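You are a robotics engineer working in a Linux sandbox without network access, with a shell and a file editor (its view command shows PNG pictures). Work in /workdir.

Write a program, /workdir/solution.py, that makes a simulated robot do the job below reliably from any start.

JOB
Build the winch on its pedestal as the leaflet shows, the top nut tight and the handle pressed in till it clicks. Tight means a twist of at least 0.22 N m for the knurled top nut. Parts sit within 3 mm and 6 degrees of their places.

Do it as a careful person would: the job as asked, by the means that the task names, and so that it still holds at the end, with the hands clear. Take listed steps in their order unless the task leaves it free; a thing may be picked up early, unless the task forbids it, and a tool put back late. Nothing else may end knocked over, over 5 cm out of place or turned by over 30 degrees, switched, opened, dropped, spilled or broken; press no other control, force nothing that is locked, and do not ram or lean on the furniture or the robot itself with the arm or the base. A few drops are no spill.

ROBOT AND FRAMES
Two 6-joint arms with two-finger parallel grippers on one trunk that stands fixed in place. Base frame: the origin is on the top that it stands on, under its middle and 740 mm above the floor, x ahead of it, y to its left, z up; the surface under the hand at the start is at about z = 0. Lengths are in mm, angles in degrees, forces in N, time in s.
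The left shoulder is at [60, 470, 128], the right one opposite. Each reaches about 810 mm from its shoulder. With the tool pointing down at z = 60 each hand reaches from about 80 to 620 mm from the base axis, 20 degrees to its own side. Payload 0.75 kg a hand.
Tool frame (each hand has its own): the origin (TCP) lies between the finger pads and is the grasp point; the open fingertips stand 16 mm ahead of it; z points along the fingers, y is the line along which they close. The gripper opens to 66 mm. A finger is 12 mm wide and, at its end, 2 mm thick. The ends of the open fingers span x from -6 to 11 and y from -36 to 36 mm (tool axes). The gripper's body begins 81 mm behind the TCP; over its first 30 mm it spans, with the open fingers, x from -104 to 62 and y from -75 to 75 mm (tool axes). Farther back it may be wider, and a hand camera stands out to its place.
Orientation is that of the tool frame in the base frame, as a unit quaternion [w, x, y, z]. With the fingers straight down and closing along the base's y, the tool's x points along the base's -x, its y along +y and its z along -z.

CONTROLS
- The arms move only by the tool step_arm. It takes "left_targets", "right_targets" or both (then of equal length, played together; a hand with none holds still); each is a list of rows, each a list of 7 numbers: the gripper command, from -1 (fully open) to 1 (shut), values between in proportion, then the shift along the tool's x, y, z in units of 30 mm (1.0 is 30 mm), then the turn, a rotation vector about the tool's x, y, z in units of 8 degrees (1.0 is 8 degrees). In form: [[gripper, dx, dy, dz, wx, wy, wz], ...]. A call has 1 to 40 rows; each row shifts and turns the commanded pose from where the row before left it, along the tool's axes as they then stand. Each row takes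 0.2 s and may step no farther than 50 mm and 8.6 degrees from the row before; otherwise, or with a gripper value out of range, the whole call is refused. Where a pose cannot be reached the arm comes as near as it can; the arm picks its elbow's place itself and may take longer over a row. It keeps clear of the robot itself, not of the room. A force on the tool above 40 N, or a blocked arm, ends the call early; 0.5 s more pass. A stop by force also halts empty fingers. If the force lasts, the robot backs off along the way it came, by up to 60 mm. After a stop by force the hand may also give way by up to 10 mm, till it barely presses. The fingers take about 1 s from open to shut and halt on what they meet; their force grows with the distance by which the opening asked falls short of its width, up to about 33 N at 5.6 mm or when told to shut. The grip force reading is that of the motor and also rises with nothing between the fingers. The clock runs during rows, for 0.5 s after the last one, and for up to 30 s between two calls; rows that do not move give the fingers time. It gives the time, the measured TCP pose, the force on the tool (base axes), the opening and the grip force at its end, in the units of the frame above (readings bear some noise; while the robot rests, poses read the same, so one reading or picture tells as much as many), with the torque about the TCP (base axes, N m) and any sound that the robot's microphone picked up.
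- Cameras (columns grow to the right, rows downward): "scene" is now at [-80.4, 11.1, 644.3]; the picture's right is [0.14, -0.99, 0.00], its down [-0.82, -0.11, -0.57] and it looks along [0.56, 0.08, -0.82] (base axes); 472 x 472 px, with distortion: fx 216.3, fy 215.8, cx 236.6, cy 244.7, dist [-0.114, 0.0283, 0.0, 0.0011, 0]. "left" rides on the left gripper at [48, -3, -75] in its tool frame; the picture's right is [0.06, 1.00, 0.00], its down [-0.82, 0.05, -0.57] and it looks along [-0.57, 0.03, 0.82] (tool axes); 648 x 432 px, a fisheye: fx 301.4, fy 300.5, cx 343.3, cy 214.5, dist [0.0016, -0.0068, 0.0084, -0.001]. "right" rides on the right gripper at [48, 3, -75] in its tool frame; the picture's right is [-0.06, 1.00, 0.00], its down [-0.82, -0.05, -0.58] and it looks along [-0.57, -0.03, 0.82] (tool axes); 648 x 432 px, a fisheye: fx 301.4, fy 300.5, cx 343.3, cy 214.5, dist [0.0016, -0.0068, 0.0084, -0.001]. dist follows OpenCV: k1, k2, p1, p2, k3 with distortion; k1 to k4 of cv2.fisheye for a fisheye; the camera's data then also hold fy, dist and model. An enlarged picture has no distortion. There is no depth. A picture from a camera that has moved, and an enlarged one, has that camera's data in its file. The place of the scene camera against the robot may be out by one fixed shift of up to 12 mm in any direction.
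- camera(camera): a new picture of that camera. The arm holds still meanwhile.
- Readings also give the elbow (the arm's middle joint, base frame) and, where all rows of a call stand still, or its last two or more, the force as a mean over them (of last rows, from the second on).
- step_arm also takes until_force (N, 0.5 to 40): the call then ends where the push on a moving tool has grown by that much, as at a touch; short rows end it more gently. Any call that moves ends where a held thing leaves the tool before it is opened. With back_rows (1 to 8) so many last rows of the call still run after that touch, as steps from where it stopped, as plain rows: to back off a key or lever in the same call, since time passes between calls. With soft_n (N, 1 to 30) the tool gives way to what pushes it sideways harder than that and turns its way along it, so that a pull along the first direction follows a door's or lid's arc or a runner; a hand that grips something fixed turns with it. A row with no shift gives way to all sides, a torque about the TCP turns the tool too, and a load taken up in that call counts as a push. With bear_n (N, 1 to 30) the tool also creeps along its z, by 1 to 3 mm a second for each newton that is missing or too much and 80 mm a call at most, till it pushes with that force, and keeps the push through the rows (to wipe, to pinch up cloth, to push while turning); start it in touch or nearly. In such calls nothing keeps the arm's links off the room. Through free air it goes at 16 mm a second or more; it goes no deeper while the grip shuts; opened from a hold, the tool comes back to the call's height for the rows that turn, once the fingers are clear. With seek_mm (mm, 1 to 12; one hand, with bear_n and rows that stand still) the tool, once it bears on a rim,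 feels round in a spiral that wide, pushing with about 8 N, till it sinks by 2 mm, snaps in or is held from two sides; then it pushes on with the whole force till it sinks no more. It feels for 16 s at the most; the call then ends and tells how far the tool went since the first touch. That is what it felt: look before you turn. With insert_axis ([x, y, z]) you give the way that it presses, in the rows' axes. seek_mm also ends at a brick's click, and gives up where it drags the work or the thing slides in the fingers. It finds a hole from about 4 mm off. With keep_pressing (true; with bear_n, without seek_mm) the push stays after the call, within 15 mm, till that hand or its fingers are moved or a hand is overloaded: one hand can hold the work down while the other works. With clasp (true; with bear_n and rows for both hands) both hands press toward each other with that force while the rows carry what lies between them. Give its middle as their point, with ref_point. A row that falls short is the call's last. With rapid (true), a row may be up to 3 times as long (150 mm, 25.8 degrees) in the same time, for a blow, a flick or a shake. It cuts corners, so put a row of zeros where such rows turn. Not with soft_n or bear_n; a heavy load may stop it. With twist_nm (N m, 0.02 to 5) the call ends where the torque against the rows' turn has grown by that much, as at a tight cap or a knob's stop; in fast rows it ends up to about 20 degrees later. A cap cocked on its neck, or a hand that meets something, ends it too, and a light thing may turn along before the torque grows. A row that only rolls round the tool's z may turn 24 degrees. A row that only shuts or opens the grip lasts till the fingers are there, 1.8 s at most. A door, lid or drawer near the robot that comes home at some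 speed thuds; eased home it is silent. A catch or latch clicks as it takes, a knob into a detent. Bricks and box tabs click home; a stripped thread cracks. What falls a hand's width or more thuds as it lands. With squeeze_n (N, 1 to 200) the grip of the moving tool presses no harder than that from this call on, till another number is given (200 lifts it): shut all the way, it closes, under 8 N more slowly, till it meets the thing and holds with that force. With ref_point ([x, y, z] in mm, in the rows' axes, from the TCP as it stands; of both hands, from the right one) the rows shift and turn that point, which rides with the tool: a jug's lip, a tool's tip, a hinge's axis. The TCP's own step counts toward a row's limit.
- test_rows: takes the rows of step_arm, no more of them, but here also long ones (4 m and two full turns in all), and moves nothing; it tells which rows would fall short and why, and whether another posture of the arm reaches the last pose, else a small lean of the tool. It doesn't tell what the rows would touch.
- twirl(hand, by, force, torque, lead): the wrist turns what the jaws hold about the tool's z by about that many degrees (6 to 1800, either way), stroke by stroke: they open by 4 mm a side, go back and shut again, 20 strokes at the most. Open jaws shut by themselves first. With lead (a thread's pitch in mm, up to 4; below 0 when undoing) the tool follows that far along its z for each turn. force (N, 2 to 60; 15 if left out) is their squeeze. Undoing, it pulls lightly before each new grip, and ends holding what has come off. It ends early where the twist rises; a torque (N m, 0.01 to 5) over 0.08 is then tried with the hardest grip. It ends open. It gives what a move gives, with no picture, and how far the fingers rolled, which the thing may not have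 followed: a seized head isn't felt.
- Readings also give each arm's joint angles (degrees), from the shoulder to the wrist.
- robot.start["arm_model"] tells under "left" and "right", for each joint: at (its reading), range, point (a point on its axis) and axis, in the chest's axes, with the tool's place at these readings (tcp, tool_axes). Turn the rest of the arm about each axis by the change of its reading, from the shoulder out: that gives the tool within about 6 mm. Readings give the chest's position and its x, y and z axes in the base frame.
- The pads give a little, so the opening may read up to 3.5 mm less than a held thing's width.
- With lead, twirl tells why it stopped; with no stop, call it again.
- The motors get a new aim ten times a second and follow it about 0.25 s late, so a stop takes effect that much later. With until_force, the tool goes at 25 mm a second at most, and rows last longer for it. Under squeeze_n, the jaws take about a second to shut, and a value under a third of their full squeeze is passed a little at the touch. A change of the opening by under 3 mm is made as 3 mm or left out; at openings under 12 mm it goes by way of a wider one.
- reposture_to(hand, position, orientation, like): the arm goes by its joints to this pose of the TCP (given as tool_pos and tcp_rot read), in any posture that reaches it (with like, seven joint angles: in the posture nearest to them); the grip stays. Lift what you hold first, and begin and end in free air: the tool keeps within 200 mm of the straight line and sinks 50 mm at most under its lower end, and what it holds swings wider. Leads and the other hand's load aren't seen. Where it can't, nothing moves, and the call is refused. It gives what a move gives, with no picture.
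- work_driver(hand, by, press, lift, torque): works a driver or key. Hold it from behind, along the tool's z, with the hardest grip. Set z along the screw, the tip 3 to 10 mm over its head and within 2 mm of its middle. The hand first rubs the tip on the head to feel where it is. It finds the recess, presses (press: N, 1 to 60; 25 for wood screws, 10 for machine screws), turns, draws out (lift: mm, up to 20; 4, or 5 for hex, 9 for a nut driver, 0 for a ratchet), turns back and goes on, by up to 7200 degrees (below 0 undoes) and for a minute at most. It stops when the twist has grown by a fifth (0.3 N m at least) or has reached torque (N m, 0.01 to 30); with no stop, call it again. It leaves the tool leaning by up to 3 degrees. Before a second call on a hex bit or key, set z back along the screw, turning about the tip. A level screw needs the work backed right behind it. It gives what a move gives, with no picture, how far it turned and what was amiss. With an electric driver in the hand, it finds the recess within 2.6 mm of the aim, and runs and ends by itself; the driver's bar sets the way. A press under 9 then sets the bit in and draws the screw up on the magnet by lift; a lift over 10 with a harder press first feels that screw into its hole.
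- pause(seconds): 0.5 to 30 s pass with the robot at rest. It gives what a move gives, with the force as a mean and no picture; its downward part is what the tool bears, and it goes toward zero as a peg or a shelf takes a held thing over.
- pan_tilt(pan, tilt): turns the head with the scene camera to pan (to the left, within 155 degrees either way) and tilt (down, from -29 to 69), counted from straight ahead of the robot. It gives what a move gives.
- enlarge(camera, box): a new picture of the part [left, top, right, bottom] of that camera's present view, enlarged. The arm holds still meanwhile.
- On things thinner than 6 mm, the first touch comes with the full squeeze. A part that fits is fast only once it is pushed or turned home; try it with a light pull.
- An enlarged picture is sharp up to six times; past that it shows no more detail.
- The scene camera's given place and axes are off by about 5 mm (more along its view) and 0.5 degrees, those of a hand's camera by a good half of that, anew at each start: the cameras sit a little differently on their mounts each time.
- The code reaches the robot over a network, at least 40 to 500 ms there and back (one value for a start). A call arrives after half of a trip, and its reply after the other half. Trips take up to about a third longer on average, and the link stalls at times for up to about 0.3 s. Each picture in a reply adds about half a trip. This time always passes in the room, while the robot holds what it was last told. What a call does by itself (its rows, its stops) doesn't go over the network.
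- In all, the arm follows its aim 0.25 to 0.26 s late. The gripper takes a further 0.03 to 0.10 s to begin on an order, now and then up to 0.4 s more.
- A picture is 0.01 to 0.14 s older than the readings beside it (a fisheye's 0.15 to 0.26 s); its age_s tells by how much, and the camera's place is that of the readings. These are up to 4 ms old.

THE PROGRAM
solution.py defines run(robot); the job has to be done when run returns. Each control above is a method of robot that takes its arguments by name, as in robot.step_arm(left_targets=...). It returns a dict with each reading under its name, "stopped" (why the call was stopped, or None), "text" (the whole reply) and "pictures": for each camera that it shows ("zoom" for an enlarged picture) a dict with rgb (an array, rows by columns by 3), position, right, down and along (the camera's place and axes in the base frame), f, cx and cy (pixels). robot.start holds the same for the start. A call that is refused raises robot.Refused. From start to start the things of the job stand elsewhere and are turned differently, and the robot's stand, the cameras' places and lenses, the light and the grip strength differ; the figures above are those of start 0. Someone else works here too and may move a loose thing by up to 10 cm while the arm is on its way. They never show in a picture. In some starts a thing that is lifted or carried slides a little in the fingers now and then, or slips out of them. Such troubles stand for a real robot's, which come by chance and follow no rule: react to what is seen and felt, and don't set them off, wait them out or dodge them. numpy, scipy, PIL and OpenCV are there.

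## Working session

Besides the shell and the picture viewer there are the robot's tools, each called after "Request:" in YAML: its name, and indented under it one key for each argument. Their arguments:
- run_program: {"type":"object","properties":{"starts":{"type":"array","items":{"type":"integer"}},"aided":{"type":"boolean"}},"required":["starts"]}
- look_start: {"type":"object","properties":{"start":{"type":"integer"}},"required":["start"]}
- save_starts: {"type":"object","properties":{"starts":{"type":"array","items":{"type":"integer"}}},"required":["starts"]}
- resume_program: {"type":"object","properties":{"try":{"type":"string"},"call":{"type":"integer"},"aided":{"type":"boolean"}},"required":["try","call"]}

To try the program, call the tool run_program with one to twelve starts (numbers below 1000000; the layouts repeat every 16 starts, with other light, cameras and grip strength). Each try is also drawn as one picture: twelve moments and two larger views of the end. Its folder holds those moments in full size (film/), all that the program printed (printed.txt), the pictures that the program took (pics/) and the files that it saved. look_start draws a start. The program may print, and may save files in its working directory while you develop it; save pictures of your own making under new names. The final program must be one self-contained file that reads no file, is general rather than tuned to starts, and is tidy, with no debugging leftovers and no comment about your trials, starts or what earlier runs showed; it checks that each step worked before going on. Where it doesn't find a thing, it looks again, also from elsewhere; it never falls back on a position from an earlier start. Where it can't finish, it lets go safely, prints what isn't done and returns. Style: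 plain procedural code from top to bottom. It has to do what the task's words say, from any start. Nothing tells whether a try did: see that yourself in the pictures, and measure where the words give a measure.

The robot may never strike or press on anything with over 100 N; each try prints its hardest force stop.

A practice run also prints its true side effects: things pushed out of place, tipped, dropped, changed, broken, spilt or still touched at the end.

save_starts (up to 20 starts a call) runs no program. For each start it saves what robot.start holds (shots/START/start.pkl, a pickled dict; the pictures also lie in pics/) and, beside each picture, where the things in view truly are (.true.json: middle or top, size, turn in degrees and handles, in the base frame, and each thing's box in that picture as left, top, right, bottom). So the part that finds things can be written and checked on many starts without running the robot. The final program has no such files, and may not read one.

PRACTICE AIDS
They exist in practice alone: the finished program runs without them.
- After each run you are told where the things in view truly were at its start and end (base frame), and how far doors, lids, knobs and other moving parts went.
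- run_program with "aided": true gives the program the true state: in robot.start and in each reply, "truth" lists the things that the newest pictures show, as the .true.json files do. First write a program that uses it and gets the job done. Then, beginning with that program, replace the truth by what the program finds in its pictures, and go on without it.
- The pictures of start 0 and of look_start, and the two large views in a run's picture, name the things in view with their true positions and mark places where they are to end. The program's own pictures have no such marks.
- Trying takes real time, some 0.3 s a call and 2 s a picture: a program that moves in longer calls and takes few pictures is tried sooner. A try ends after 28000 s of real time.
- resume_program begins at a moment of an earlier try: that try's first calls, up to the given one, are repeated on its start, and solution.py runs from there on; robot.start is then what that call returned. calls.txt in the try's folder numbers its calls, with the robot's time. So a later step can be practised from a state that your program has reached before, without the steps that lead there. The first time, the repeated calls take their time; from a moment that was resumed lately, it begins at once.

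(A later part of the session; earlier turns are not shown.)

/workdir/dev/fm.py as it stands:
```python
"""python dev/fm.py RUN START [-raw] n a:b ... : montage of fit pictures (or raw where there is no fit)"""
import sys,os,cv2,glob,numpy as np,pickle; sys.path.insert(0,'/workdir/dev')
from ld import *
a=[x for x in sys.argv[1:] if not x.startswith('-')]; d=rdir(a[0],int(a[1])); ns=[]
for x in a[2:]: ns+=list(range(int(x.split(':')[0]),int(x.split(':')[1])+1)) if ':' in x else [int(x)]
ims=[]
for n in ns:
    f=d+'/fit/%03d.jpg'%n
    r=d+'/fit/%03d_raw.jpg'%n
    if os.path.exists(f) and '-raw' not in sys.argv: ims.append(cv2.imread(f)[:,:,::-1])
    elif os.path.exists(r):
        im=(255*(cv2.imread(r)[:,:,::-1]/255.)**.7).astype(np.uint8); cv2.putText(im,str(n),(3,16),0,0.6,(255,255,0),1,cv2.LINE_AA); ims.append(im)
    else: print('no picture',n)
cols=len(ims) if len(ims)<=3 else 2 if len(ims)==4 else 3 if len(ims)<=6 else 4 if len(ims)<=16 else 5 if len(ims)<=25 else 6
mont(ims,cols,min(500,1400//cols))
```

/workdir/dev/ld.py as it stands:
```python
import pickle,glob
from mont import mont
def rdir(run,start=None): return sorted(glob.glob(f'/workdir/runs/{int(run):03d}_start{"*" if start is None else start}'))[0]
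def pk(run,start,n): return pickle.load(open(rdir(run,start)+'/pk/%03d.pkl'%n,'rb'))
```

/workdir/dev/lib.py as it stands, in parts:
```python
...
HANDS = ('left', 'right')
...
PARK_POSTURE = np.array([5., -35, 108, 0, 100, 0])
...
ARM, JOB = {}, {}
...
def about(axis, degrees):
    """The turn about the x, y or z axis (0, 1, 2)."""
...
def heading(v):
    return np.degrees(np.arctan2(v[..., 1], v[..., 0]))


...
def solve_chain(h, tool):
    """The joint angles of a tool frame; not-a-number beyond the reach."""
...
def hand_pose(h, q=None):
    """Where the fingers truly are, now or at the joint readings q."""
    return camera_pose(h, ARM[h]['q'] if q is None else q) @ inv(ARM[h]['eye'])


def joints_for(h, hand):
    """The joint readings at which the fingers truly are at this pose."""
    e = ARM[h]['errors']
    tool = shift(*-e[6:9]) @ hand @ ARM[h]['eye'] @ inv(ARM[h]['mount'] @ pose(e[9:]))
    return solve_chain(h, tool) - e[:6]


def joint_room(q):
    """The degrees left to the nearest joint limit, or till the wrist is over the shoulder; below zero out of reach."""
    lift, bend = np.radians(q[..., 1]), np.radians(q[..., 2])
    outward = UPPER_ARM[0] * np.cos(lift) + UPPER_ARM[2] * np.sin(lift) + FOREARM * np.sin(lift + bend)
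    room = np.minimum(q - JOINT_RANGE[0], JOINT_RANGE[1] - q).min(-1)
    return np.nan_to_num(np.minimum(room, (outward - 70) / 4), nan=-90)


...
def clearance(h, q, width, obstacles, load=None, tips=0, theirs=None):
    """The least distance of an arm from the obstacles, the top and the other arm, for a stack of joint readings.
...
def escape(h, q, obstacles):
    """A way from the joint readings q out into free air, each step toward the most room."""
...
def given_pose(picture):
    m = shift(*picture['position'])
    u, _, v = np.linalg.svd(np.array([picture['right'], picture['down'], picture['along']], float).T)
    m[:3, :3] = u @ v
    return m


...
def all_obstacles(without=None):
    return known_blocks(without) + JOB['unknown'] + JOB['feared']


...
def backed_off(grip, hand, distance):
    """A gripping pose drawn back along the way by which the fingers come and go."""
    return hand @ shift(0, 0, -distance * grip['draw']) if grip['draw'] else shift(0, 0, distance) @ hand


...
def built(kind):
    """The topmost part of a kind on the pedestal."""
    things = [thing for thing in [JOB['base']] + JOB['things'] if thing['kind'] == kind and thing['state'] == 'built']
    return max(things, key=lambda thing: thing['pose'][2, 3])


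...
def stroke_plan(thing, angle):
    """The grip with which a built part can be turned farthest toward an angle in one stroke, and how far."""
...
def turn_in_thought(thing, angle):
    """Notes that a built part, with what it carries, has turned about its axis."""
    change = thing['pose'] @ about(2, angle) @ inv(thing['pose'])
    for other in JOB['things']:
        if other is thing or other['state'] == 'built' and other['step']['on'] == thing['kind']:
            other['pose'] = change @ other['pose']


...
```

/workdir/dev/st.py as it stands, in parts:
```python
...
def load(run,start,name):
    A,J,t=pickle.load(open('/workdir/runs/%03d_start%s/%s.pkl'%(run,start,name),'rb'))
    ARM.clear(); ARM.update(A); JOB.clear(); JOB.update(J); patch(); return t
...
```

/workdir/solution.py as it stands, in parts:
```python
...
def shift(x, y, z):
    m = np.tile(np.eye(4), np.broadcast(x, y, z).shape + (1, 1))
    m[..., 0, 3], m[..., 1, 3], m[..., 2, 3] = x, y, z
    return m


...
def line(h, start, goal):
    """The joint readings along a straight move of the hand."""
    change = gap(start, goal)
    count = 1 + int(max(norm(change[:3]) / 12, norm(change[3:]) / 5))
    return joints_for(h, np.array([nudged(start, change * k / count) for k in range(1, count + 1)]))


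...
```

```bash
cd /workdir; cat dev/lg.sh; dev/lg.sh 48 53 1150 1460 all | cut -c1-220 | head -120
```

```text
#!/bin/sh
# lg.sh RUN START FROM TO [all]   (at most 70 lines)
f=/workdir/runs/$(printf %03d $1)_start$2/log.txt
if [ -z "$5" ]; then X="guess|sight|\] arm |  press|  slide|measure|  push|stops so far|at grip|\] over|\] find"; else X="guess|sight|\] arm |stops so far"; fi
grep '^\[' $f | grep -v -E "$X" | awk -v a=$3 -v b=$4 '{s=$0; sub(/^\[ */,"",s); split(s,p," "); if (p[1]+0>=a && p[1]+0<=b) print}' | cut -c1-170 | head -${N:-70}
[1150  678 p165] measure cage [ 0.43  3.96  4.17  0.   -0.    0.  ] 0.59 105 spot
[1150  678 p165] measure drum [ 2.63 -0.86 -0.07  0.04 -0.53 -0.11] 0.51 787 spot
[1156  680 p165]   slide [-0.85 -0.11 -4.95  0.57  0.66 -0.12] [0.6, 0.0, -5.2]
[1158  681 p165]   slide [ 1.42 -1.63 -2.03 -0.18  0.14  0.15] [1.3, -0.5, -5.3]
[1160  681 p165]   slide [ 1.39 -0.05 -6.29  0.48 -0.01  0.05] [0.4, 0.8, -5.7]
[1163  682 p165]   slide [ 0.06  0.26 -5.3   0.39  0.25  0.01] [1.4, -1.0, -5.3]
[1165  683 p165]   slide [ 0.45  0.26 -6.43  0.47  0.34  0.03] [-1.0, -1.1, -5.4]
[1167  684 p165]   press [-1.48 -0.1  -5.53  0.59  0.3  -0.68] [ 1.63 -0.74  4.4 ] [-0.3  0.4 -5. ]
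[1168  684 p165] over 0 [-0.08 -0.32 -0.76 -0.2  -0.02 -0.21]
[1169  685 p165]   press [ 0.13 -0.3   4.17  0.6  -0.16 -0.08] [-0.27 -0.   -0.05] [-0.1  0.4 -6.1]
[1171  685 p165]   press [ 0.04 -0.44  2.35  0.83 -0.49 -0.22] [ 0.25 -0.08 -0.83] [ 0.2  0.  -5.9]
[1172  686 p165]   press [1.36 0.41 1.71 0.65 0.43 0.48] [-1.34 -0.24 -1.62] [ 1.2 -0.7 -3.6]
[1174  687 p165]   press [1.12 0.89 0.45 1.05 0.15 0.3 ] [-3.22 -1.22 -1.48] [ 2.5 -0.5 -4.1]
[1174  687 p165] in at attempt 0
[1176  688 p165]   slide [1.29 0.97 0.83 0.   0.16 0.06] [1.1, 0.1, -5.1]
[1178  690 p165]   slide [ 1.72 -0.22  0.93 -0.06  0.05  0.14] [0.4, 0.2, -5.0]
[1180  692 p165]   slide [ 1.25 -0.09 -1.45 -0.31 -0.19  0.03] [2.0, -0.1, -5.8]
[1182  693 p165]   slide [ 1.48 -0.4  -1.64 -0.05 -0.02  0.1 ] [1.9, -1.6, -5.6]
[1192  697 p166] measure drum [-1.2   0.11 -0.27  0.   -0.   -3.08] 0.61 381 refined
[1192  697 p166] inspect drum True [-1.2   0.11 -0.27  0.   -0.   -3.08]
[1192  697 p166] STATE step11 t=1192.20
[1192  697 p166] PLAN pawl [140.17   2.43   0.  ] left lean 30 score 24.8 {'seat_spin': 0.0, 'release': 1.0} 
[1209  702 p167] measure pawl [-1.25  1.95 -0.27  0.   -0.   -1.84] 0.78 82 refined
[1209  702 p167] closely pawl 0.78 [-1.25  1.95 -0.27  0.   -0.   -1.84]
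[1212  703 p168] measure pawl [ 0.08 -0.13 -0.59  0.    0.   -0.06] 0.88 82 refined
[1217  704 p168] at grip 0 [ 0.13 -0.1   0.07  0.04 -0.07 -0.05]
[1218  705 p168] gripped pawl 15.8 33.7 [-1.14 -0.5   0.47 -0.21  0.25  0.11]
[1234  711 p169] measure pawl [ 0.19 -0.13 -1.34  0.01 -0.02 -0.08] 0.81 57 check_hold
[1234  712 p170] measure drum [-0.98 -0.03 -0.01  0.01 -0.04  0.09] 0.53 51 <genexpr>
[1234  712 p170] measure drum [-0.95  0.01  0.    0.01 -0.02 -0.02] 0.6 50 <genexpr>
[1237  713 p170] over 1 [ 0.02 -0.33 -0.41 -0.05 -0.02  0.08]
[1239  713 p170]   press [ 0.51 -0.6   6.55 -0.21 -0.26  0.16] [-0.34 -0.57 -2.38] [ 1.7 -1.8  0.2]
[1240  714 p170]   press [-0.3   0.95  3.94  0.27 -0.15  0.17] [-0.17 -1.67 -3.05] [-0.7  1.6 -0.8]
[1242  714 p170]   press [-0.71 -1.5   5.5  -0.28 -0.48 -0.1 ] [  1.02   0.18 -11.35] [ 0.6 -1.7  0. ]
[1243  715 p170]   press [ 0.84 -0.39  5.8   0.03 -0.87 -0.01] [-0.21  0.52 -5.51] [ 1.5 -1.1  0.2]
[1244  715 p170]   press [-0.77  0.57  5.8   0.33 -0.78  0.2 ] [ 0.9   0.44 -5.52] [-0.5 -0.9 -1.6]
[1246  715 p170]   press [ 0.14  0.15  6.58  0.28 -1.11  0.31] [-0.11  0.35 -6.87] [ 1.1 -0.6  0.8]
[1247  717 p171] measure pawl [-0.   -0.02 -0.21  0.05  0.13  0.06] 0.88 57 check_hold
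[1247  718 p172] measure drum [-0.9   0.01  0.08  0.05  0.02 -0.08] 0.53 58 <genexpr>
[1247  718 p172] measure drum [-0.88 -0.01  0.11  0.03  0.03 -0.01] 0.54 59 <genexpr>
[1257  721 p172] over 5 [ 0.03  0.44 -0.37  0.08 -0.14 -0.21]
[1258  722 p172]   press [-0.54  1.4   4.78  0.08  0.11  0.27] [ 0.97 -1.37 -0.79] [-0.5 -0.8  0.5]
[1259  723 p172]   press [-0.74 -0.09 -0.31  0.36  0.09  0.09] [ 2.07 -0.76  0.03] [-1.9  1.1 -0.6]
[1259  723 p172] in at attempt 1
[1262  724 p173] measure pawl [-1.8  -0.15  0.62  0.    0.    0.25] 0.91 82 refined
[1262  724 p173] inspect pawl True [-1.8  -0.15  0.62  0.    0.    0.25]
[1262  724 p173] STATE step12 t=1262.80
[1262  725 p173] PLAN drum [376.16   6.16  27.  ] right lean -80 score 19.1 {'angle': 30.0} 
[1276  728 p174] measure drum [ 0.72  0.71  0.45 -0.   -0.   -8.45] 0.62 272 refined
[1282  730 p174] at grip 1 [ 0.48 -0.36 -0.57  0.14  0.47 -0.14]
[1284  731 p174] gripped drum 57.0 33.0 [ 0.23 -0.32 -0.44  0.3   0.37 -0.09]
[1287  734 p174] stroke drum 30.0 29.97 None [ 0.6  1.3 -0.5] [0.03, -0.08, 0.02]
[1296  738 p175] measure drum [ 0.4  -0.4  -0.61 -0.   -0.    0.15] 0.73 368 refined
[1296  738 p175] inspect drum True [ 0.4  -0.4  -0.61 -0.   -0.    0.15]
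[1296  738 p175] PLAN drum [376.16   6.16  27.  ] right lean -80 score 20.9 {'angle': 19.876785371269264} 
[1305  742 p176] measure drum [ 0.97 -0.38 -0.21  0.   -0.    7.82] 0.62 285 refined
[1312  743 p176] at grip 1 [ 0.6   0.42  0.5   0.03  0.23 -0.2 ]
[1314  745 p176] gripped drum 57.1 33.4 [0.76 0.83 0.93 0.32 0.27 0.03]
[1317  748 p176] stroke drum 19.88 20.07 None [1.3 0.3 2.5] [-0.01, -0.12, -0.02]
[1325  751 p176] TEXT heard: thud, thud, thud
[1325  752 p177] measure drum [ 0.08  1.41 -0.46  0.   -0.   66.07] 0.2 364 refined
[1325  752 p177] inspect drum False [ 0.  0.  0.  0.  0. -0.]
[1328  754 p178] measure drum [ 1.37 -7.76 -0.58 -0.    0.   72.84] 0.22 329 refined
[1328  754 p178] inspect drum False [ 0.  0.  0.  0.  0. -0.]
[1331  756 p179] measure drum [-1.35 -2.85  1.58 -0.    0.   23.75] 0.24 349 refined
[1331  756 p179] inspect drum False [ 0.  0.  0.  0.  0. -0.]
[1335  758 p180] measure drum [ 0.51 -0.45  0.17  0.   -0.   12.95] 0.19 382 refined
[1335  758 p180] inspect drum False [ 0.  0.  0.  0.  0. -0.]
[1335  758 p180] TROUBLE the drum is not seen on its seat 
[1335  758 p180] STATE trouble1335 t=1335.70
```

View /workdir/runs/048_start53/film.png

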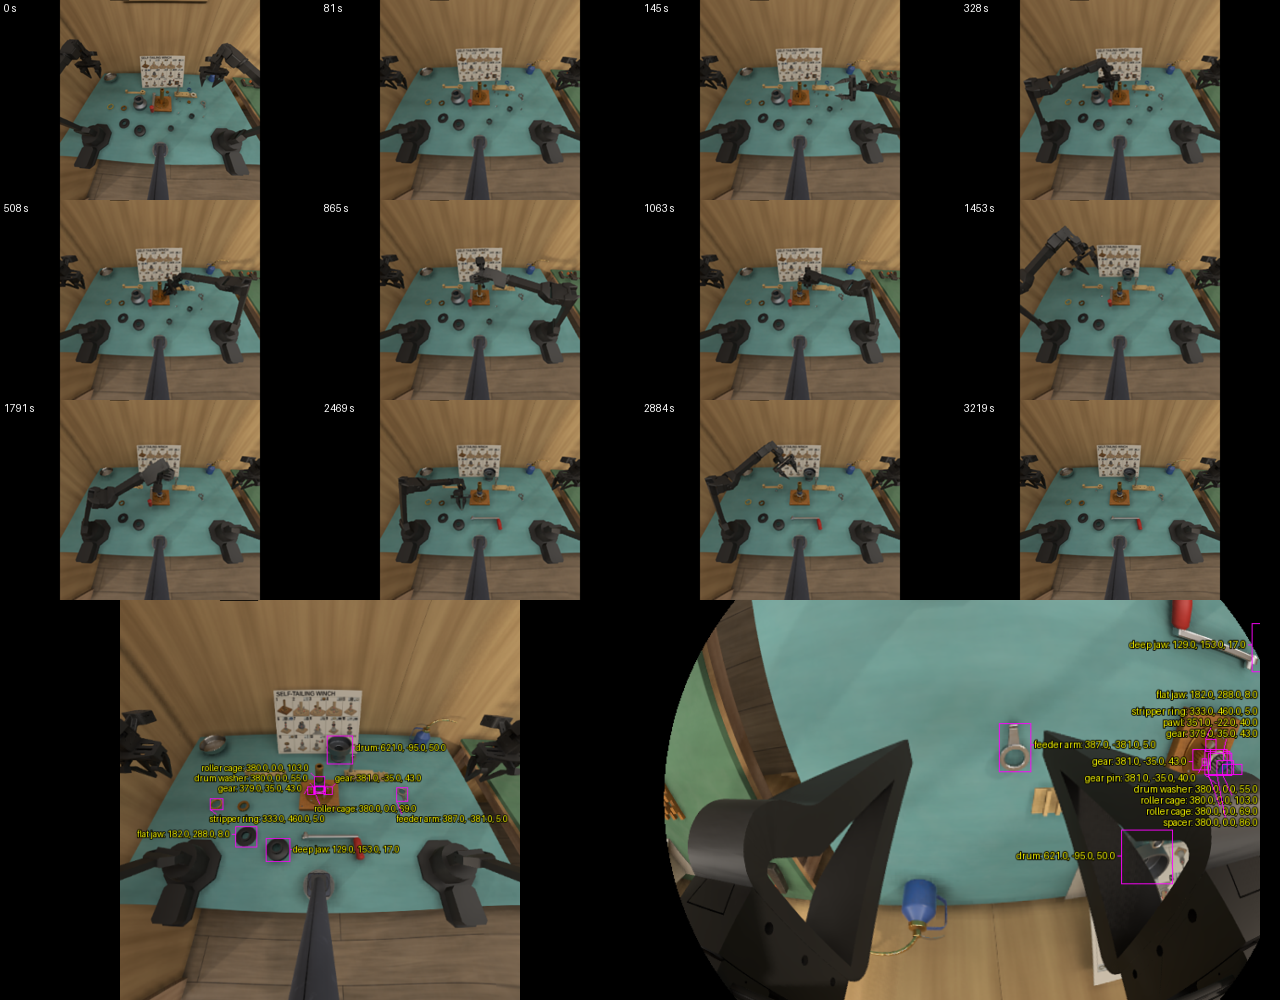

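```bash
cd /workdir; cat dev/debug.py | sed -n 1,200p | head -150; sed -n '744,753p' runs/048_start53/calls.txt | cut -c1-400
```

```text
import traceback, numpy as np, pickle, time, os, sys, cv2
np.set_printoptions(precision=2,suppress=True,linewidth=220)
DBG={'pics':[],'log':None,'t':0,'n':0,'truth':None,'calls':0,'keep':False,'fits':0}
def _sol():
    f=sys._getframe(2)
    return f.f_globals
def note(*a):
    if a[0]=='TROUBLE': DBG.setdefault('troubles',[]).append('%d %s'%(DBG['t'],a[1][:50]))
    if DBG['log'] is None: DBG['log']=open('log.txt','a'); DBG['t0']=time.time()
    print('[%4d %4.0f p%d]'%(DBG['t'],time.time()-DBG['t0'],DBG['n']),*[np.round(x,2) if isinstance(x,(float,np.floating)) else x for x in a],file=DBG['log'],flush=True)
def note_call(h,reply):
    DBG['t']=reply['time_s']; DBG['calls']+=1
    if reply['stopped']: note('STOPPED',h,reply['stopped'])
    for l in reply['text'].split('\n'):
        if l and not l.startswith(('time_s','left_','right_','chest ','head pan','left joints allow','right joints allow','stops so far','stopped in')): note('TEXT',l[:400])
def note_settle(h,k,miss):
    DBG['settle']=(k,miss)
    if DBG.get('verbose'): note('  settle',k,miss)
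def note_picture(p,reply):
    p['n']=DBG['n']; DBG['n']+=1
    if reply.get('truth'): DBG['truth']=reply['truth']; p['truth']=reply['truth']
    os.makedirs('fit',exist_ok=True); cv2.imwrite('fit/%03d_raw.jpg'%p['n'],p['rgb'][:,:,::-1],[cv2.IMWRITE_JPEG_QUALITY,92])
    if DBG['keep']:
        os.makedirs('pk',exist_ok=True); pickle.dump(p,open('pk/%03d.pkl'%p['n'],'wb'))
def note_fit(p,seen,edges_from,tag=''):
    g=sys._getframe(1).f_globals
    if not DBG.get('draw',True) or 'n' not in p: return
    E=edges_from(np.linalg.inv(seen)[:3,3],p); u=g['project'](p,g['carry'](seen,E[:,:3])); ok=g['uncovered'](p,u)
    im=p.setdefault('drawn',(255*(p['rgb']/255.)**.7).astype(np.uint8)[:,:,::-1].copy())
    for x,k in zip(u,ok):
        if np.abs(x).max()<5000: cv2.circle(im,(int(x[0]*16),int(x[1]*16)),14,(255,0,255) if k else (0,0,255),-1,cv2.LINE_AA,4)
    if 'n' not in p: return
    cv2.putText(im,'%d %s'%(p['n'],tag),(3,16),0,0.6,(0,255,255),1,cv2.LINE_AA)
    os.makedirs('fit',exist_ok=True); cv2.imwrite('fit/%03d.jpg'%p['n'],im,[cv2.IMWRITE_JPEG_QUALITY,90])
def note_plan(thing,plan):
    g=plan['grip']; lean=np.degrees(np.arctan2(g[2,0],-g[2,2]))
    note('PLAN',thing['kind'],thing['pose'][:3,3],plan['hand'],'lean %.0f score %.1f'%(lean,plan['score']),{k:float(v) for k,v in plan.items() if k in('angle','seat_spin','release')},plan['relay'][:2,3] if 'relay' in plan else '')
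def note_creep(h,change,moved,bias):
    if DBG.get('verbose'): note('    creep',change,moved,bias)
def note_views(views):
    pickle.dump(([{k:(x.round().astype(np.uint8) if k=='rgb' else x) for k,x in v.items() if k in('rgb','fingers','camera','pose','f','cx','cy')} for v in views],sys._getframe(1).f_globals['JOB']['robot'].start.get('truth')),open('views.pkl' if not os.path.exists('step00.pkl') else 'views_%d.pkl'%DBG['t'],'wb'))
def note_state(name):
    g=sys._getframe(1).f_globals
    if name=='trouble': name+='%d'%DBG['t']
    note('STATE',name,'t=%.2f'%DBG['t'])
    pickle.dump(({h:dict(a,reply=None) for h,a in g['ARM'].items()},{k:v for k,v in g['JOB'].items() if k not in('robot','hook','mishaps')},DBG['t']),open(name+'.pkl','wb'))
def note_end():
    note_state_g=sys._getframe(1).f_globals; J=note_state_g['JOB']
    note('END',J['done']); print('done',J['done'],'real %.0f s'%(time.time()-DBG['t0']),'troubles',DBG.get('troubles',[]))

def note_keep(p,yes):
    if yes: os.makedirs('pk',exist_ok=True); pickle.dump({k:v for k,v in p.items() if k!='drawn'},open('pk/%03d.pkl'%p['n'],'wb'))
744 1385.4 s step_arm
745 1385.5 s enlarge
746 1387.0 s step_arm
747 1388.6 s step_arm
748 1388.7 s enlarge
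749 1390.4 s step_arm
750 1391.8 s step_arm
751 1393.3 s step_arm
752 1394.7 s step_arm
753 1396.1 s step_arm
```

```bash
cd /workdir; ls runs/048_start53 | head -80; cat dev/st.py
```

```text
calls.txt
film
film.png
fit
log.txt
pics
pk
printed.txt
solution.py
step00.pkl
step01.pkl
step02.pkl
step03.pkl
step04.pkl
step05.pkl
step06.pkl
step07.pkl
step08.pkl
step09.pkl
step10.pkl
step11.pkl
step12.pkl
step13.pkl
trouble1335.pkl
trouble1444.pkl
trouble1621.pkl
trouble1790.pkl
trouble1878.pkl
trouble1942.pkl
trouble2155.pkl
trouble2377.pkl
trouble2529.pkl
trouble2759.pkl
trouble2906.pkl
trouble2933.pkl
trouble2963.pkl
trouble2990.pkl
trouble3016.pkl
trouble3042.pkl
trouble3069.pkl
trouble3097.pkl
trouble3122.pkl
trouble3155.pkl
trouble3180.pkl
trouble3212.pkl
trouble587.pkl
trouble612.pkl
trouble689.pkl
views.pkl
views_1475.pkl
views_1650.pkl
views_1822.pkl
views_2186.pkl
views_2399.pkl
views_2559.pkl
views_2886.pkl
views_713.pkl
"""exec this, then load(run,start,name): offline planning state"""
import sys,os,glob,pickle; sys.path.insert(0,'/workdir/dev')
os.makedirs('/tmp/off',exist_ok=True); os.chdir('/tmp/off')
import lib; from lib import *
def load(run,start,name):
    A,J,t=pickle.load(open('/workdir/runs/%03d_start%s/%s.pkl'%(run,start,name),'rb'))
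    ARM.clear(); ARM.update(A); JOB.clear(); JOB.update(J); patch(); return t
def patch():
    JOB.setdefault('margin',4); JOB.setdefault('mishaps',(Trouble,))
    for k in('feared','absent','tried'): JOB.setdefault(k,[])
    for t in JOB['things']:
        t['step']=next((s for s in STEPS if s==t.get('step')),None)
def things(kind): return [t for t in JOB['things'] if t['kind']==kind]
def plan_picture(extra=(),name='/workdir/v/a.png',s=1.2):
    im=np.full((int(900*s),int(1300*s),3),255,np.uint8)
    P=lambda p:np.c_[(700-p[:,1])*s,(800-p[:,0])*s].astype(np.int32)
    for b in sorted(list(all_obstacles())+list(extra),key=lambda b:b[6]):
        x,y,turn,l,w,r,top=b
        rim=circle(max(r,.1),0,count=24)[:,:3]; rim+=np.sign(rim)*(l,w,0)
        c=int(max(0,230-top*1.1)); q=P(carry(shift(x,y,0)@about(2,turn),rim))
        cv2.fillConvexPoly(im,q,(c,c,255) if any(b is u for u in JOB['unknown']) else (c,c,c)); cv2.polylines(im,[q],True,(0,0,0))
    for t in JOB['things']:
        if t['state']=='loose': cv2.putText(im,t['kind'],tuple(map(int,P(t['pose'][None,:3,3])[0]+(8,-8))),0,0.5,(200,0,0),1,cv2.LINE_AA)
    cv2.imwrite(name,im)
RUNOF={0:40,1:39,2:38,3:38,4:40,5:39,6:40,7:40,8:40,9:40,10:40,11:40,12:41,13:41,14:41,15:41}
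def at_step(n,k,keep=None):
    """layout n as it would be before step k; keep: index among things of the part that is to remain loose"""
    load(RUNOF[n],n,'step00'); JOB['tried']=[]; JOB.setdefault('not there',[])
    for h in HANDS: ARM[h].update(q=PARK_POSTURE.copy(),aim=PARK_POSTURE.copy(),width=66)
    for s in STEPS[:k]:
        t=[t for i,t in enumerate(JOB['things']) if t['kind']==s['kind'] and t['state']=='loose' and i!=keep][0]
        t.update(pose=seat_of(s)@shift(0,0,-6*(s['kind']=='nut')),state='built',step=s)
def views_of(run,n,name='views'):
    V,T=pickle.load(open('/workdir/runs/%03d_start%d/%s.pkl'%(run,n,name),'rb')); return V
```

```bash
cd /workdir; awk '$2>1310 && $2<1328' runs/048_start53/calls.txt; python - <<'E'
exec(open('/workdir/dev/st.py').read())
lib.note=lambda *a:None
load(48,53,'step12'); JOB['tried']=[]
d=built('drum'); print(heading(d['pose'][:,0]))
turn_in_thought(d,30)
for h in HANDS: ARM[h]['q']=PARK_POSTURE.copy()
p=stroke_plan(d,19.88); print(p['hand'],p['score'],p['angle'],heading(p['spin'][:,0]),p['draw'],p['opening'],p['give'])
h=p['hand']
end=d['pose']@p['spin']@about(2,p['angle'])@p['grip']
print(end.round(2))
for b in (0,10,20,30,40): 
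    q=joints_for(h,backed_off(p,end,b)); print(b,q,joint_room(q),clearance(h,q,66,all_obstacles()))
ARM[h]['q']=joints_for(h,backed_off(p,end,30)); ARM[h]['width']=66
w=escape(h,ARM[h]['q'],all_obstacles())
for q in w: print(hand_pose(h,q)[:3,3],clearance(h,q,66,all_obstacles()))
E
```

```text
708 1311.3 s step_arm
709 1312.7 s step_arm
710 1314.4 s step_arm
711 1317.1 s step_arm
712 1318.2 s step_arm
713 1325.1 s step_arm
714 1325.2 s enlarge
86.93235285550641
right 20.757553078589094 19.88 80.0 1.5 66 10
[[ -0.14  -0.6    0.79 371.06]
 [ -0.1    0.8    0.59   2.35]
 [ -0.98   0.    -0.17  90.17]
 [  0.     0.     0.     1.  ]]
0 [  68.48   28.58  113.87 -140.96   44.37  153.71] 9.037645354288514 [-5.96]
10 [  69.66   26.7   116.9  -140.25   45.71  154.05] 9.751401302151777 [-5.63]
20 [  70.92   24.85  119.83 -139.4    47.01  154.3 ] 10.603876502652838 [-0.55]
30 [  72.27   23.01  122.65 -138.4    48.27  154.48] 11.597285066356477 [8.74]
40 [  73.73   21.2   125.38 -137.26   49.49  154.57] 12.735551014164997 [20.3]
[335.58 -24.21  97.98] [8.74]
[328.65 -31.14 104.91] [15.33]
[320.17 -39.62 104.91] [24.55]
[311.68 -48.11 104.91] [34.57]
```

```bash
cd /workdir; ls runs/048_start53/pics | sed -n '1,5p'; ls runs/048_start53/pics | wc -l; grep -n "^\[13[012]" runs/048_start53/log.txt | cut -c1-250; ls runs/048_start53/film; python dev/fm.py 48 53 -raw 173:177 >/dev/null
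```

```text
000_left.json
000_left.png
000_right.json
000_right.png
000_scene.json
776
844:[1305  742 p176] measure drum [ 0.97 -0.38 -0.21  0.   -0.    7.82] 0.62 285 refined
845:[1312  743 p176] at grip 1 [ 0.6   0.42  0.5   0.03  0.23 -0.2 ]
846:[1314  745 p176] gripped drum 57.1 33.4 [0.76 0.83 0.93 0.32 0.27 0.03]
847:[1317  748 p176] stroke drum 19.88 20.07 None [1.3 0.3 2.5] [-0.01, -0.12, -0.02]
848:[1325  751 p176] TEXT heard: thud, thud, thud
849:[1325  752 p177] measure drum [ 0.08  1.41 -0.46  0.   -0.   66.07] 0.2 364 refined
850:[1325  752 p177] inspect drum False [ 0.  0.  0.  0.  0. -0.]
851:[1328  754 p178] measure drum [ 1.37 -7.76 -0.58 -0.    0.   72.84] 0.22 329 refined
852:[1328  754 p178] inspect drum False [ 0.  0.  0.  0.  0. -0.]
00_0s.png
01_81s.png
02_145s.png
03_328s.png
04_508s.png
05_865s.png
06_1063s.png
07_1453s.png
08_1791s.png
09_2469s.png
10_2884s.png
11_3219s.png
```

View /workdir/v/a.png

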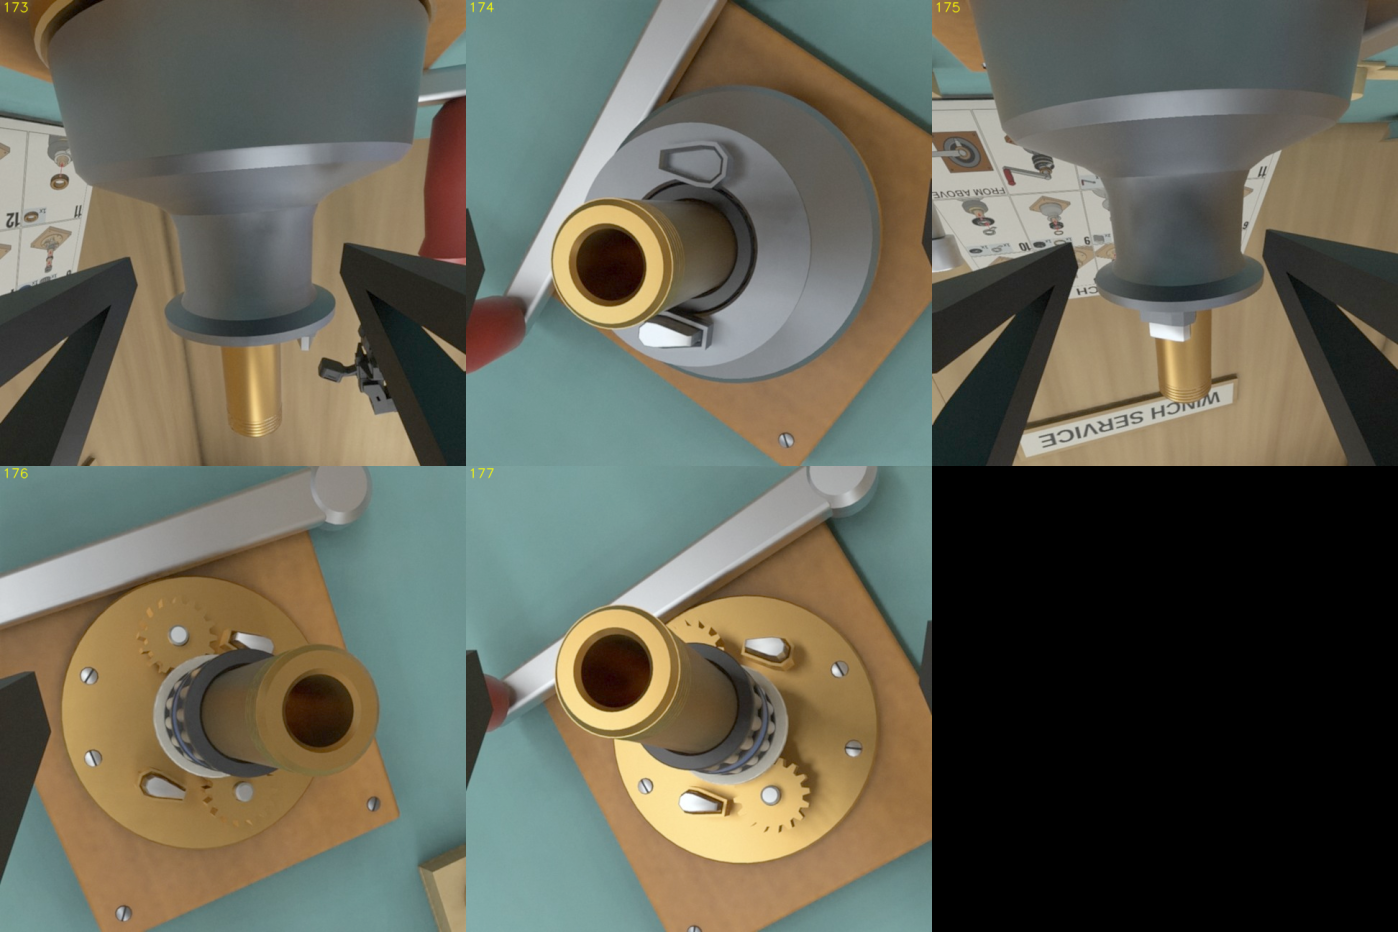

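```bash
cd /workdir; awk '$2>1283 && $2<1313' runs/048_start53/calls.txt | tr '\n' ';'; ls runs/048_start53/pics | awk -F_ '$1>=703 && $1<=715'; python - <<'E'
exec(open('/workdir/dev/st.py').read())
import json
lib.note=lambda *a:None
load(48,53,'step12'); JOB['tried']=[]
h='right'
import glob
for f in sorted(glob.glob('/workdir/runs/048_start53/pics/*zoom*.json'))[170:177]:
    j=json.load(open(f)); 
    try: m=given_pose(j)
    except Exception as e: print(f,j.keys()); continue
    print(f[-20:],m[:3,3],m[:3,2],j.get('box'))
print(j)
E
```

```text
698 1284.4 s step_arm;699 1287.4 s step_arm;700 1288.6 s step_arm;701 1290.6 s step_arm;702 1296.9 s step_arm;703 1297.0 s enlarge;704 1305.9 s step_arm;705 1306.0 s enlarge;706 1308.1 s step_arm;707 1309.5 s step_arm;708 1311.3 s step_arm;709 1312.7 s step_arm;707_zoom.json
707_zoom.png
711_zoom.json
711_zoom.png
714_zoom.json
714_zoom.png
/pics/1428_zoom.json [355.3 121.1  57.7] [-0.97  0.17 -0.15] None
3/pics/142_zoom.json [ 389.9 -336.6  450.6] [ 0.   -0.16 -0.99] None
3/pics/143_zoom.json [ 389.9 -336.7  450.7] [ 0.   -0.16 -0.99] None
/pics/1444_zoom.json [270.9 166.4 129.5] [-0.13 -0.12 -0.98] None
3/pics/144_zoom.json [ 389.9 -336.7  450.7] [ 0.   -0.16 -0.99] None
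/pics/1456_zoom.json [256.8 148.7 160.3] [ 0.05  0.01 -1.  ] None
/pics/1459_zoom.json [255.8 150.5 143.5] [-0.01  0.   -1.  ] None
{'position': [255.8, 150.5, 143.5], 'right': [-0.8073, 0.5901, 0.0119], 'down': [0.59, 0.8074, -0.0083], 'along': [-0.0145, 0.0003, -0.9999], 'f': 2381.6, 'cx': 358.9, 'cy': 556.3, 'age_s': 0.174}
```

```bash
cd /workdir; python - <<'E'
exec(open('/workdir/dev/st.py').read())
import json
lib.note=lambda *a:None
load(48,53,'step12'); JOB['tried']=[]
h='right'
import glob
F=sorted(glob.glob('/workdir/runs/048_start53/pics/*zoom*.json'),key=lambda f:int(f.split('/')[-1].split('_')[0]))
for f in F[168:178]:
    j=json.load(open(f)); m=given_pose(j)
    tool=m@inv(ARM[h]['mount'])
    print(f[-14:],m[:3,3],m[:3,2],solve_chain(h,tool))
print(ARM[h]['errors'])
E
ls runs/048_start53/pics | sort -n | awk -F_ '$1>=690 && $1<=715' | tr '\n' ' '
```

```text
/723_zoom.json [352.6   4.5 245.5] [-0.13 -0.02 -0.99] [  68.19   34.01   57.73  -26.69   80.44 -110.75]
/734_zoom.json [348.4   5.4 248.9] [-0.12 -0.03 -0.99] [  68.79   33.88   57.54  -27.54   81.23 -110.57]
/735_zoom.json [348.4   5.4 248.9] [-0.12 -0.03 -0.99] [  68.79   33.89   57.53  -27.54   81.24 -110.58]
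/746_zoom.json [351.3   4.5 255. ] [-0.13 -0.01 -0.99] [  68.33   33.6    56.71  -26.76   81.4  -111.39]
/749_zoom.json [ 329.2 -134.6   49.6] [0.2  0.92 0.32] [  42.92   23.1   123.27  132.04   48.09 -157.09]
/759_zoom.json [415.1 -28.3 336.3] [-0.22  0.08 -0.97] [  52.39   21.93   60.59    2.34   67.71 -164.57]
/762_zoom.json [232.3 -25.   63.2] [0.85 0.34 0.4 ] [  80.39   30.55  106.86 -106.42   60.31  135.86]
/771_zoom.json [315.4  32.  334.4] [ 0.29 -0.19 -0.94] [ 64.77  19.66  65.84 -15.25  62.48 168.32]
/773_zoom.json [404.2 -36.9 327.8] [-0.11  0.1  -0.99] [ 47.79  16.68  73.43  17.83  55.71 160.52]
/775_zoom.json [282.8 -62.8 304.7] [ 0.52  0.2  -0.83] [51.91  2.59 98.15 25.91 37.97 89.16]
[-0.7  -0.1  -0.62  3.44  4.08  1.24  8.59  0.14 -1.19  0.34  1.75  1.32 -0.31 -0.08  0.16]
707_zoom.json 707_zoom.png 711_zoom.json 711_zoom.png 714_zoom.json 714_zoom.png 
```

```bash
cd /workdir; python - <<'E'
exec(open('/workdir/dev/st.py').read())
import json
lib.note=lambda *a:None
load(48,53,'step12'); JOB['tried']=[]
h='right'
d=built('drum')
q=np.array([80.39,30.55,106.86,-106.42,60.31,135.86])
hand=hand_pose(h,q)@shift(0,0,45)
print(hand.round(2), joints_for(h,hand))
for a in (0,5,10,15,20,22):
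    e=d['pose']@about(2,a)@inv(d['pose'])@hand
    print(a,joints_for(h,e),joint_room(joints_for(h,e)), joint_room(line(h,e,e@shift(0,0,-45))))
E
grep -n "def withdraw" -A8 runs/048_start53/solution.py;  grep -n "def open_up" -A5 runs/048_start53/solution.py; sed -n '695,716p' runs/048_start53/calls.txt; grep -c . runs/048_start53/calls.txt; head -5 runs/048_start53/calls.txt
```

```text
[[ -0.16  -0.28   0.95 374.18]
 [ -0.05   0.96   0.28   2.08]
 [ -0.99  -0.    -0.17  93.47]
 [  0.     0.     0.     1.  ]] [  75.12   34.43  101.17 -109.76   56.3   134.93]
0 [  75.12   34.43  101.17 -109.76   56.3   134.93] 33.572356660617366 [34.59 35.57 36.53 37.45]
5 [  73.72   32.58  104.91 -116.37   52.73  138.78] 33.633513060587106 [34.36 34.65 34.44 34.26]
10 [  72.06   30.95  108.22 -123.74   49.47  143.06] 26.264727945871016 [26.94 27.68 28.5  29.4 ]
15 [  70.14   29.55  111.07 -131.9    46.55  147.81] 18.103282765675885 [18.7  19.38 20.14 20.98]
20 [  67.97   28.38  113.45 -140.85   44.03  153.06] 9.15151449617045 [ 9.66 10.25 10.91 11.66]
22 [  67.04   27.98  114.26 -144.64   43.15  155.3 ] 5.357728699964184 [5.83 6.37 6.99 7.69]
395:def withdraw(h, goal):
396-    """Draws the hand back toward a pose, as far as the arm reaches."""
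397-    way = line(h, hand_pose(h), goal)
398-    way = way[:np.r_[joint_room(way) < -3, True].argmax()]
399-    if len(way):
400-        follow(h, way, 0.3)
401-
402-
403-def creep(h, goal, point, tolerance):
1976:def open_up(h, plan):
1977-    """Lets go and draws the hand back."""
1978-    set_fingers(h, min(ARM[h]['width'] + plan['give'], 66))
1979-    withdraw(h, backed_off(plan, hand_pose(h), 30))
1980-
1981-
695 1279.6 s step_arm
696 1281.4 s step_arm
697 1282.8 s step_arm
698 1284.4 s step_arm
699 1287.4 s step_arm
700 1288.6 s step_arm
701 1290.6 s step_arm
702 1296.9 s step_arm
703 1297.0 s enlarge
704 1305.9 s step_arm
705 1306.0 s enlarge
706 1308.1 s step_arm
707 1309.5 s step_arm
708 1311.3 s step_arm
709 1312.7 s step_arm
710 1314.4 s step_arm
711 1317.1 s step_arm
712 1318.2 s step_arm
713 1325.1 s step_arm
714 1325.2 s enlarge
715 1328.0 s step_arm
716 1328.1 s enlarge
1629
1 0.8 s reposture_to
2 3.4 s step_arm
3 4.2 s reposture_to
4 6.4 s step_arm
5 7.5 s pan_tilt
```

```bash
cd /workdir; ls runs/048_start53/pics | grep json | sort -n | head -40 | tr '\n' ' '; echo; grep -n -E "enlarge|camera" runs/048_start53/calls.txt | head -36 | cut -d: -f2 | tr '\n' ';'; echo; grep -v -E "step_arm|enlarge" runs/048_start53/calls.txt | tr '\n' ';'; ls runs/048_start53/pics | grep json | sort -n | tail -3; tail -3 runs/048_start53/calls.txt
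```

```text
000_left.json 000_right.json 000_scene.json 007_scene.json 008_zoom.json 010_zoom.json 012_zoom.json 014_zoom.json 017_zoom.json 020_zoom.json 022_zoom.json 025_zoom.json 029_zoom.json 032_zoom.json 035_zoom.json 038_zoom.json 041_zoom.json 043_zoom.json 046_zoom.json 050_zoom.json 052_zoom.json 054_zoom.json 057_zoom.json 060_zoom.json 062_zoom.json 066_zoom.json 068_zoom.json 071_zoom.json 073_zoom.json 076_zoom.json 079_zoom.json 081_zoom.json 084_zoom.json 088_zoom.json 089_zoom.json 090_zoom.json 091_zoom.json 093_zoom.json 094_zoom.json 095_zoom.json 
6 7.5 s camera;7 7.7 s enlarge;9 9.5 s enlarge;11 11.0 s enlarge;13 12.5 s enlarge;15 16.3 s enlarge;17 22.8 s enlarge;19 26.9 s enlarge;21 33.0 s enlarge;24 43.0 s enlarge;26 47.4 s enlarge;28 52.5 s enlarge;30 60.0 s enlarge;32 65.5 s enlarge;34 68.6 s enlarge;36 76.2 s enlarge;39 81.3 s enlarge;41 82.8 s enlarge;43 84.3 s enlarge;45 88.2 s enlarge;47 94.5 s enlarge;49 99.4 s enlarge;51 105.8 s enlarge;53 110.1 s enlarge;55 119.1 s enlarge;57 123.5 s enlarge;59 127.0 s enlarge;61 134.2 s enlarge;63 138.5 s enlarge;65 144.8 s enlarge;68 153.9 s enlarge;69 154.1 s enlarge;70 154.2 s enlarge;71 154.4 s enlarge;73 156.6 s enlarge;74 156.8 s enlarge;
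1 0.8 s reposture_to;3 4.2 s reposture_to;5 7.5 s pan_tilt;6 7.5 s camera;322 588.1 s reposture_to;335 613.7 s reposture_to;350 641.5 s reposture_to;921 1712.0 s reposture_to;1004 1879.5 s reposture_to;1033 1943.2 s reposture_to;1661_zoom.json
1677_zoom.json
1688_zoom.json
1627 3210.9 s step_arm
1628 3212.9 s step_arm
1629 3219.3 s step_arm
```

```bash
cd /workdir; cat dev/fake.py; cat dev/callof.py; cat t/aid.py
```

```text
"""a crude stand-in for the robot (blank pictures, measure() returns its guess), to shake out bugs"""
import pickle,sys,os,numpy as np
FK=os.environ.get('FK','/tmp/fk'); os.makedirs(FK,exist_ok=True); os.chdir(FK)
if os.path.exists('log.txt'): os.remove('log.txt')
G={'__name__':'sol'}; exec(compile(open('/workdir/solution.py').read(),'solution.py','exec'),G); globals().update({k:v for k,v in G.items() if k!='__name__'})
DBG['keep']=False
class Robot:
    class Refused(Exception): pass
    def __init__(s,n,state=None):
        s.start=pickle.load(open(f'/workdir/shots/{n}/start.pkl','rb')); s.t=0; s.calls=0; s.pics=0; s.rows=0; s.w={h:66. for h in HANDS}; s.cmd={}; s.twist=0
        for h in HANDS:
            if state: s.cmd[h]=chain(h,state[h]['aim'])[2]
            else:
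                q=np.delete(s.start[h+'_joint angles'],2); s.cmd[h]=chain(h,q+droop(h,q)[0])[2]
        if state: s.start.update(s.reply())
        s.start.setdefault('truth',[])
    def reply(s,stopped=None):
        r=dict(time_s=s.t,stopped=stopped,text='',truth=[])
        for h in HANDS:
            a=solve_chain(h,s.cmd[h]); assert np.isfinite(a).all(),'out of reach'
            q=a-droop(h,a)[0]; q=a-droop(h,q)[0]; T=chain(h,q)[2]
            r.update({h+'_tool_pos':T[:3,3].tolist(),h+'_tcp_rot':np.roll(Rotation.from_matrix(T[:3,:3]).as_quat(),1).tolist(),h+'_grip_width':s.w[h],h+'_force':[0,0,0],h+'_moment':[0,0,0],h+'_finger_force':0,h+'_joint angles':np.insert(q,2,0).tolist()})
        return r
    def step_arm(s,left_targets=None,right_targets=None,**k):
        s.calls+=1; stopped=None
        if 'twist_nm' in k and s.twist>=8: return s.reply('twist')
        for h,rows in (('left',left_targets),('right',right_targets)):
            if not rows: continue
            assert 1<=len(rows)<=40
            for row in rows:
                d=np.array(row[1:])*[30,30,30,8,8,8]; assert np.isfinite(d).all() and norm(d[:3])<=50 and norm(d[3:])<=8.6 and abs(row[0])<=1,d
                s.cmd[h]=s.cmd[h]@pose(d); s.t+=0.2; s.rows+=1
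            w=33*(1-row[0])
            if w<1:
                w=(s.w[h] if ARM[h]['thing'] else getattr(s,'want',1.5)-1.5) if s.w[h]>3 else 0
            s.w[h]=w
        if 'twist_nm' in k:
            s.twist+=1
        s.t+=0.5; return s.reply(stopped)
    def reposture_to(s,hand,position,orientation,like=None):
        T=shift(*position); T[:3,:3]=Rotation.from_quat(np.roll(orientation,-1)).as_matrix(); s.cmd[hand]=T; s.calls+=1; return s.reply()
    def camera(s,camera,box=None):
        s.pics+=1; return dict(s.reply(),pictures={camera:dict(s.start['pictures'][camera])})
    enlarge=camera
    def pan_tilt(s,pan,tilt): return s.reply()
    def pause(s,seconds): return s.reply()
def patch():
    for k in('feared','absent','tried'): JOB.setdefault(k,[])
    for t in JOB['things']:
        t['step']=next((s for s in STEPS if s==t.get('step')),None)
def blind():
    G['measure']=lambda pictures,thing,*a,**k:(pose_of(thing),0.9)
"""python dev/callof.py RUN START I: writes t/first and tells the call at which state I was saved"""
import sys,pickle,re
d='/workdir/runs/%03d_start%s'%(int(sys.argv[1]),sys.argv[2]); i=int(sys.argv[3])
t=pickle.load(open(d+'/state%d.pkl'%i,'rb'))[2]
open('/workdir/t/first','w').write('%d %s\n'%(i,d))
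L=[l for l in open(d+'/calls.txt')]
print('t',t)
for l in L:
    m=re.search(r'([\d.]+) s',l)
    if m and t-1.5<float(m.group(1))<t+3: print(l.rstrip()[:120])
NAMES={'gear pin':'pin','drum washer':'washer','roller cage':'cage','stripper ring':'ring','feeder arm':'feeder','knurled top nut':'nut'}
def truth_pedestal(robot):
    tr={t['name']:t for t in robot.start['truth']}
    ped=np.round((np.array(tr['drum washer']['centre'])+[-115,304,0]-[330,0,0])/50)*50+[330,0,0]
    JOB['pedestal']=shift(ped[0],ped[1],0); x,y=ped[:2]
    JOB['fixtures']=pedestal_blocks()+[block(x+335,y+6,5,270,0,95,215),block(-40,0,60,700),block(60,470,90,170),block(60,-470,90,170),block(300,0,5,120,0,600,800)]
    return ped
def truth_things(truth):
    JOB['things']=[]
    for t in truth:
        k=NAMES.get(t['name'],t['name'])
        if k in KINDS:
            M=shift(t['centre'][0],t['centre'][1],t['foot_top_z'][0])@about(2,t['yaw'])
            if k=='feeder': M=M@about(2,-90)@shift(-17,0,0)
            JOB['things'].append(dict(kind=k,pose=M,state='loose'))
        elif 'handle' in k: JOB['fixtures'].append(block(*t['centre'][:2],18,t['foot_top_z'][1],t['yaw'],100))
    x,y=JOB['pedestal'][:2,3]+(115,-304)
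    JOB['fixtures']+=[block(x,y+114,1,17,0,27,69),block(x,y,1,6,0,27,45),block(x,y+13,1,12,0,27,3),block(x,y-10,1,12,0,27,3),block(x,y+159,16,40)]
def show_truth(robot,h,names):
    T=robot.camera(camera=h).get('truth')
    for t in T:
        if NAMES.get(t['name'],t['name']) in names and norm(np.array(t['centre'][:2])-JOB['pedestal'][:2,3])<100: note('TRUTH',t['name'],np.array(t['centre'])-JOB['pedestal'][:3,3],t['yaw'],t['tilt'],t['foot_top_z'])
def save_state(name='state.pkl'):
    pickle.dump(({h:dict(ARM[h],reply=None) for h in HANDS},{k:v for k,v in JOB.items() if k not in('robot','hook')},DBG['t']),open(name,'wb'))
def patch():
    JOB.setdefault('margin',4); JOB['mishaps']=(Trouble,JOB['robot'].Refused,ValueError,IndexError,cv2.error)
    for k in('feared','absent','tried'): JOB.setdefault(k,[])
    for t in JOB['things']:
        t['step']=next((s for s in STEPS if s==t.get('step')),None)
def load_state(robot,path):
    A,J,_=pickle.load(open(path,'rb')); JOB.update(J,robot=robot)
    JOB.setdefault('tried',[])
    for h in HANDS: ARM[h]=dict(dict(thing=None,weight=0,bias=np.zeros(6)),**A[h])
    patch()
    if 'left_tool_pos' in robot.start: take_readings(robot.start)
def quick_start(robot,path):
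    """no calibration: take it from an earlier run of the same start"""
    wake_up(robot); truth_pedestal(robot); JOB['base']=dict(kind='pedestal',pose=JOB['pedestal'],state='built')
    for h in HANDS: park(h)
    A,J,_=pickle.load(open(path,'rb')); JOB.update(J,robot=robot); JOB['fixtures']+=[block(60,470,90,170),block(60,-470,90,170)]
    for h in HANDS: ARM[h].update({k:A[h][k] for k in('errors','knowledge','sightings','eye','eye_doubt','mount')})
def refresh(robot,kind):
    """aided stand-in for re-finding"""
    for tilt,pan in ((58,0),(58,40),(58,-40)):
        robot.pan_tilt(pan=pan,tilt=tilt)
        for t in robot.camera(camera='scene')['truth']:
            if NAMES.get(t['name'],t['name'])==kind:
                th=[x for x in JOB['things'] if x['kind']==kind and x['state']!='built'][0]
                note('REFRESH',t)
                M=shift(*t['centre'][:2],0)@about(2,t['yaw'])
                if kind=='feeder': M=M@about(2,-90)@shift(-17,0,0)
                th.update(pose=M,state='loose'); return
```

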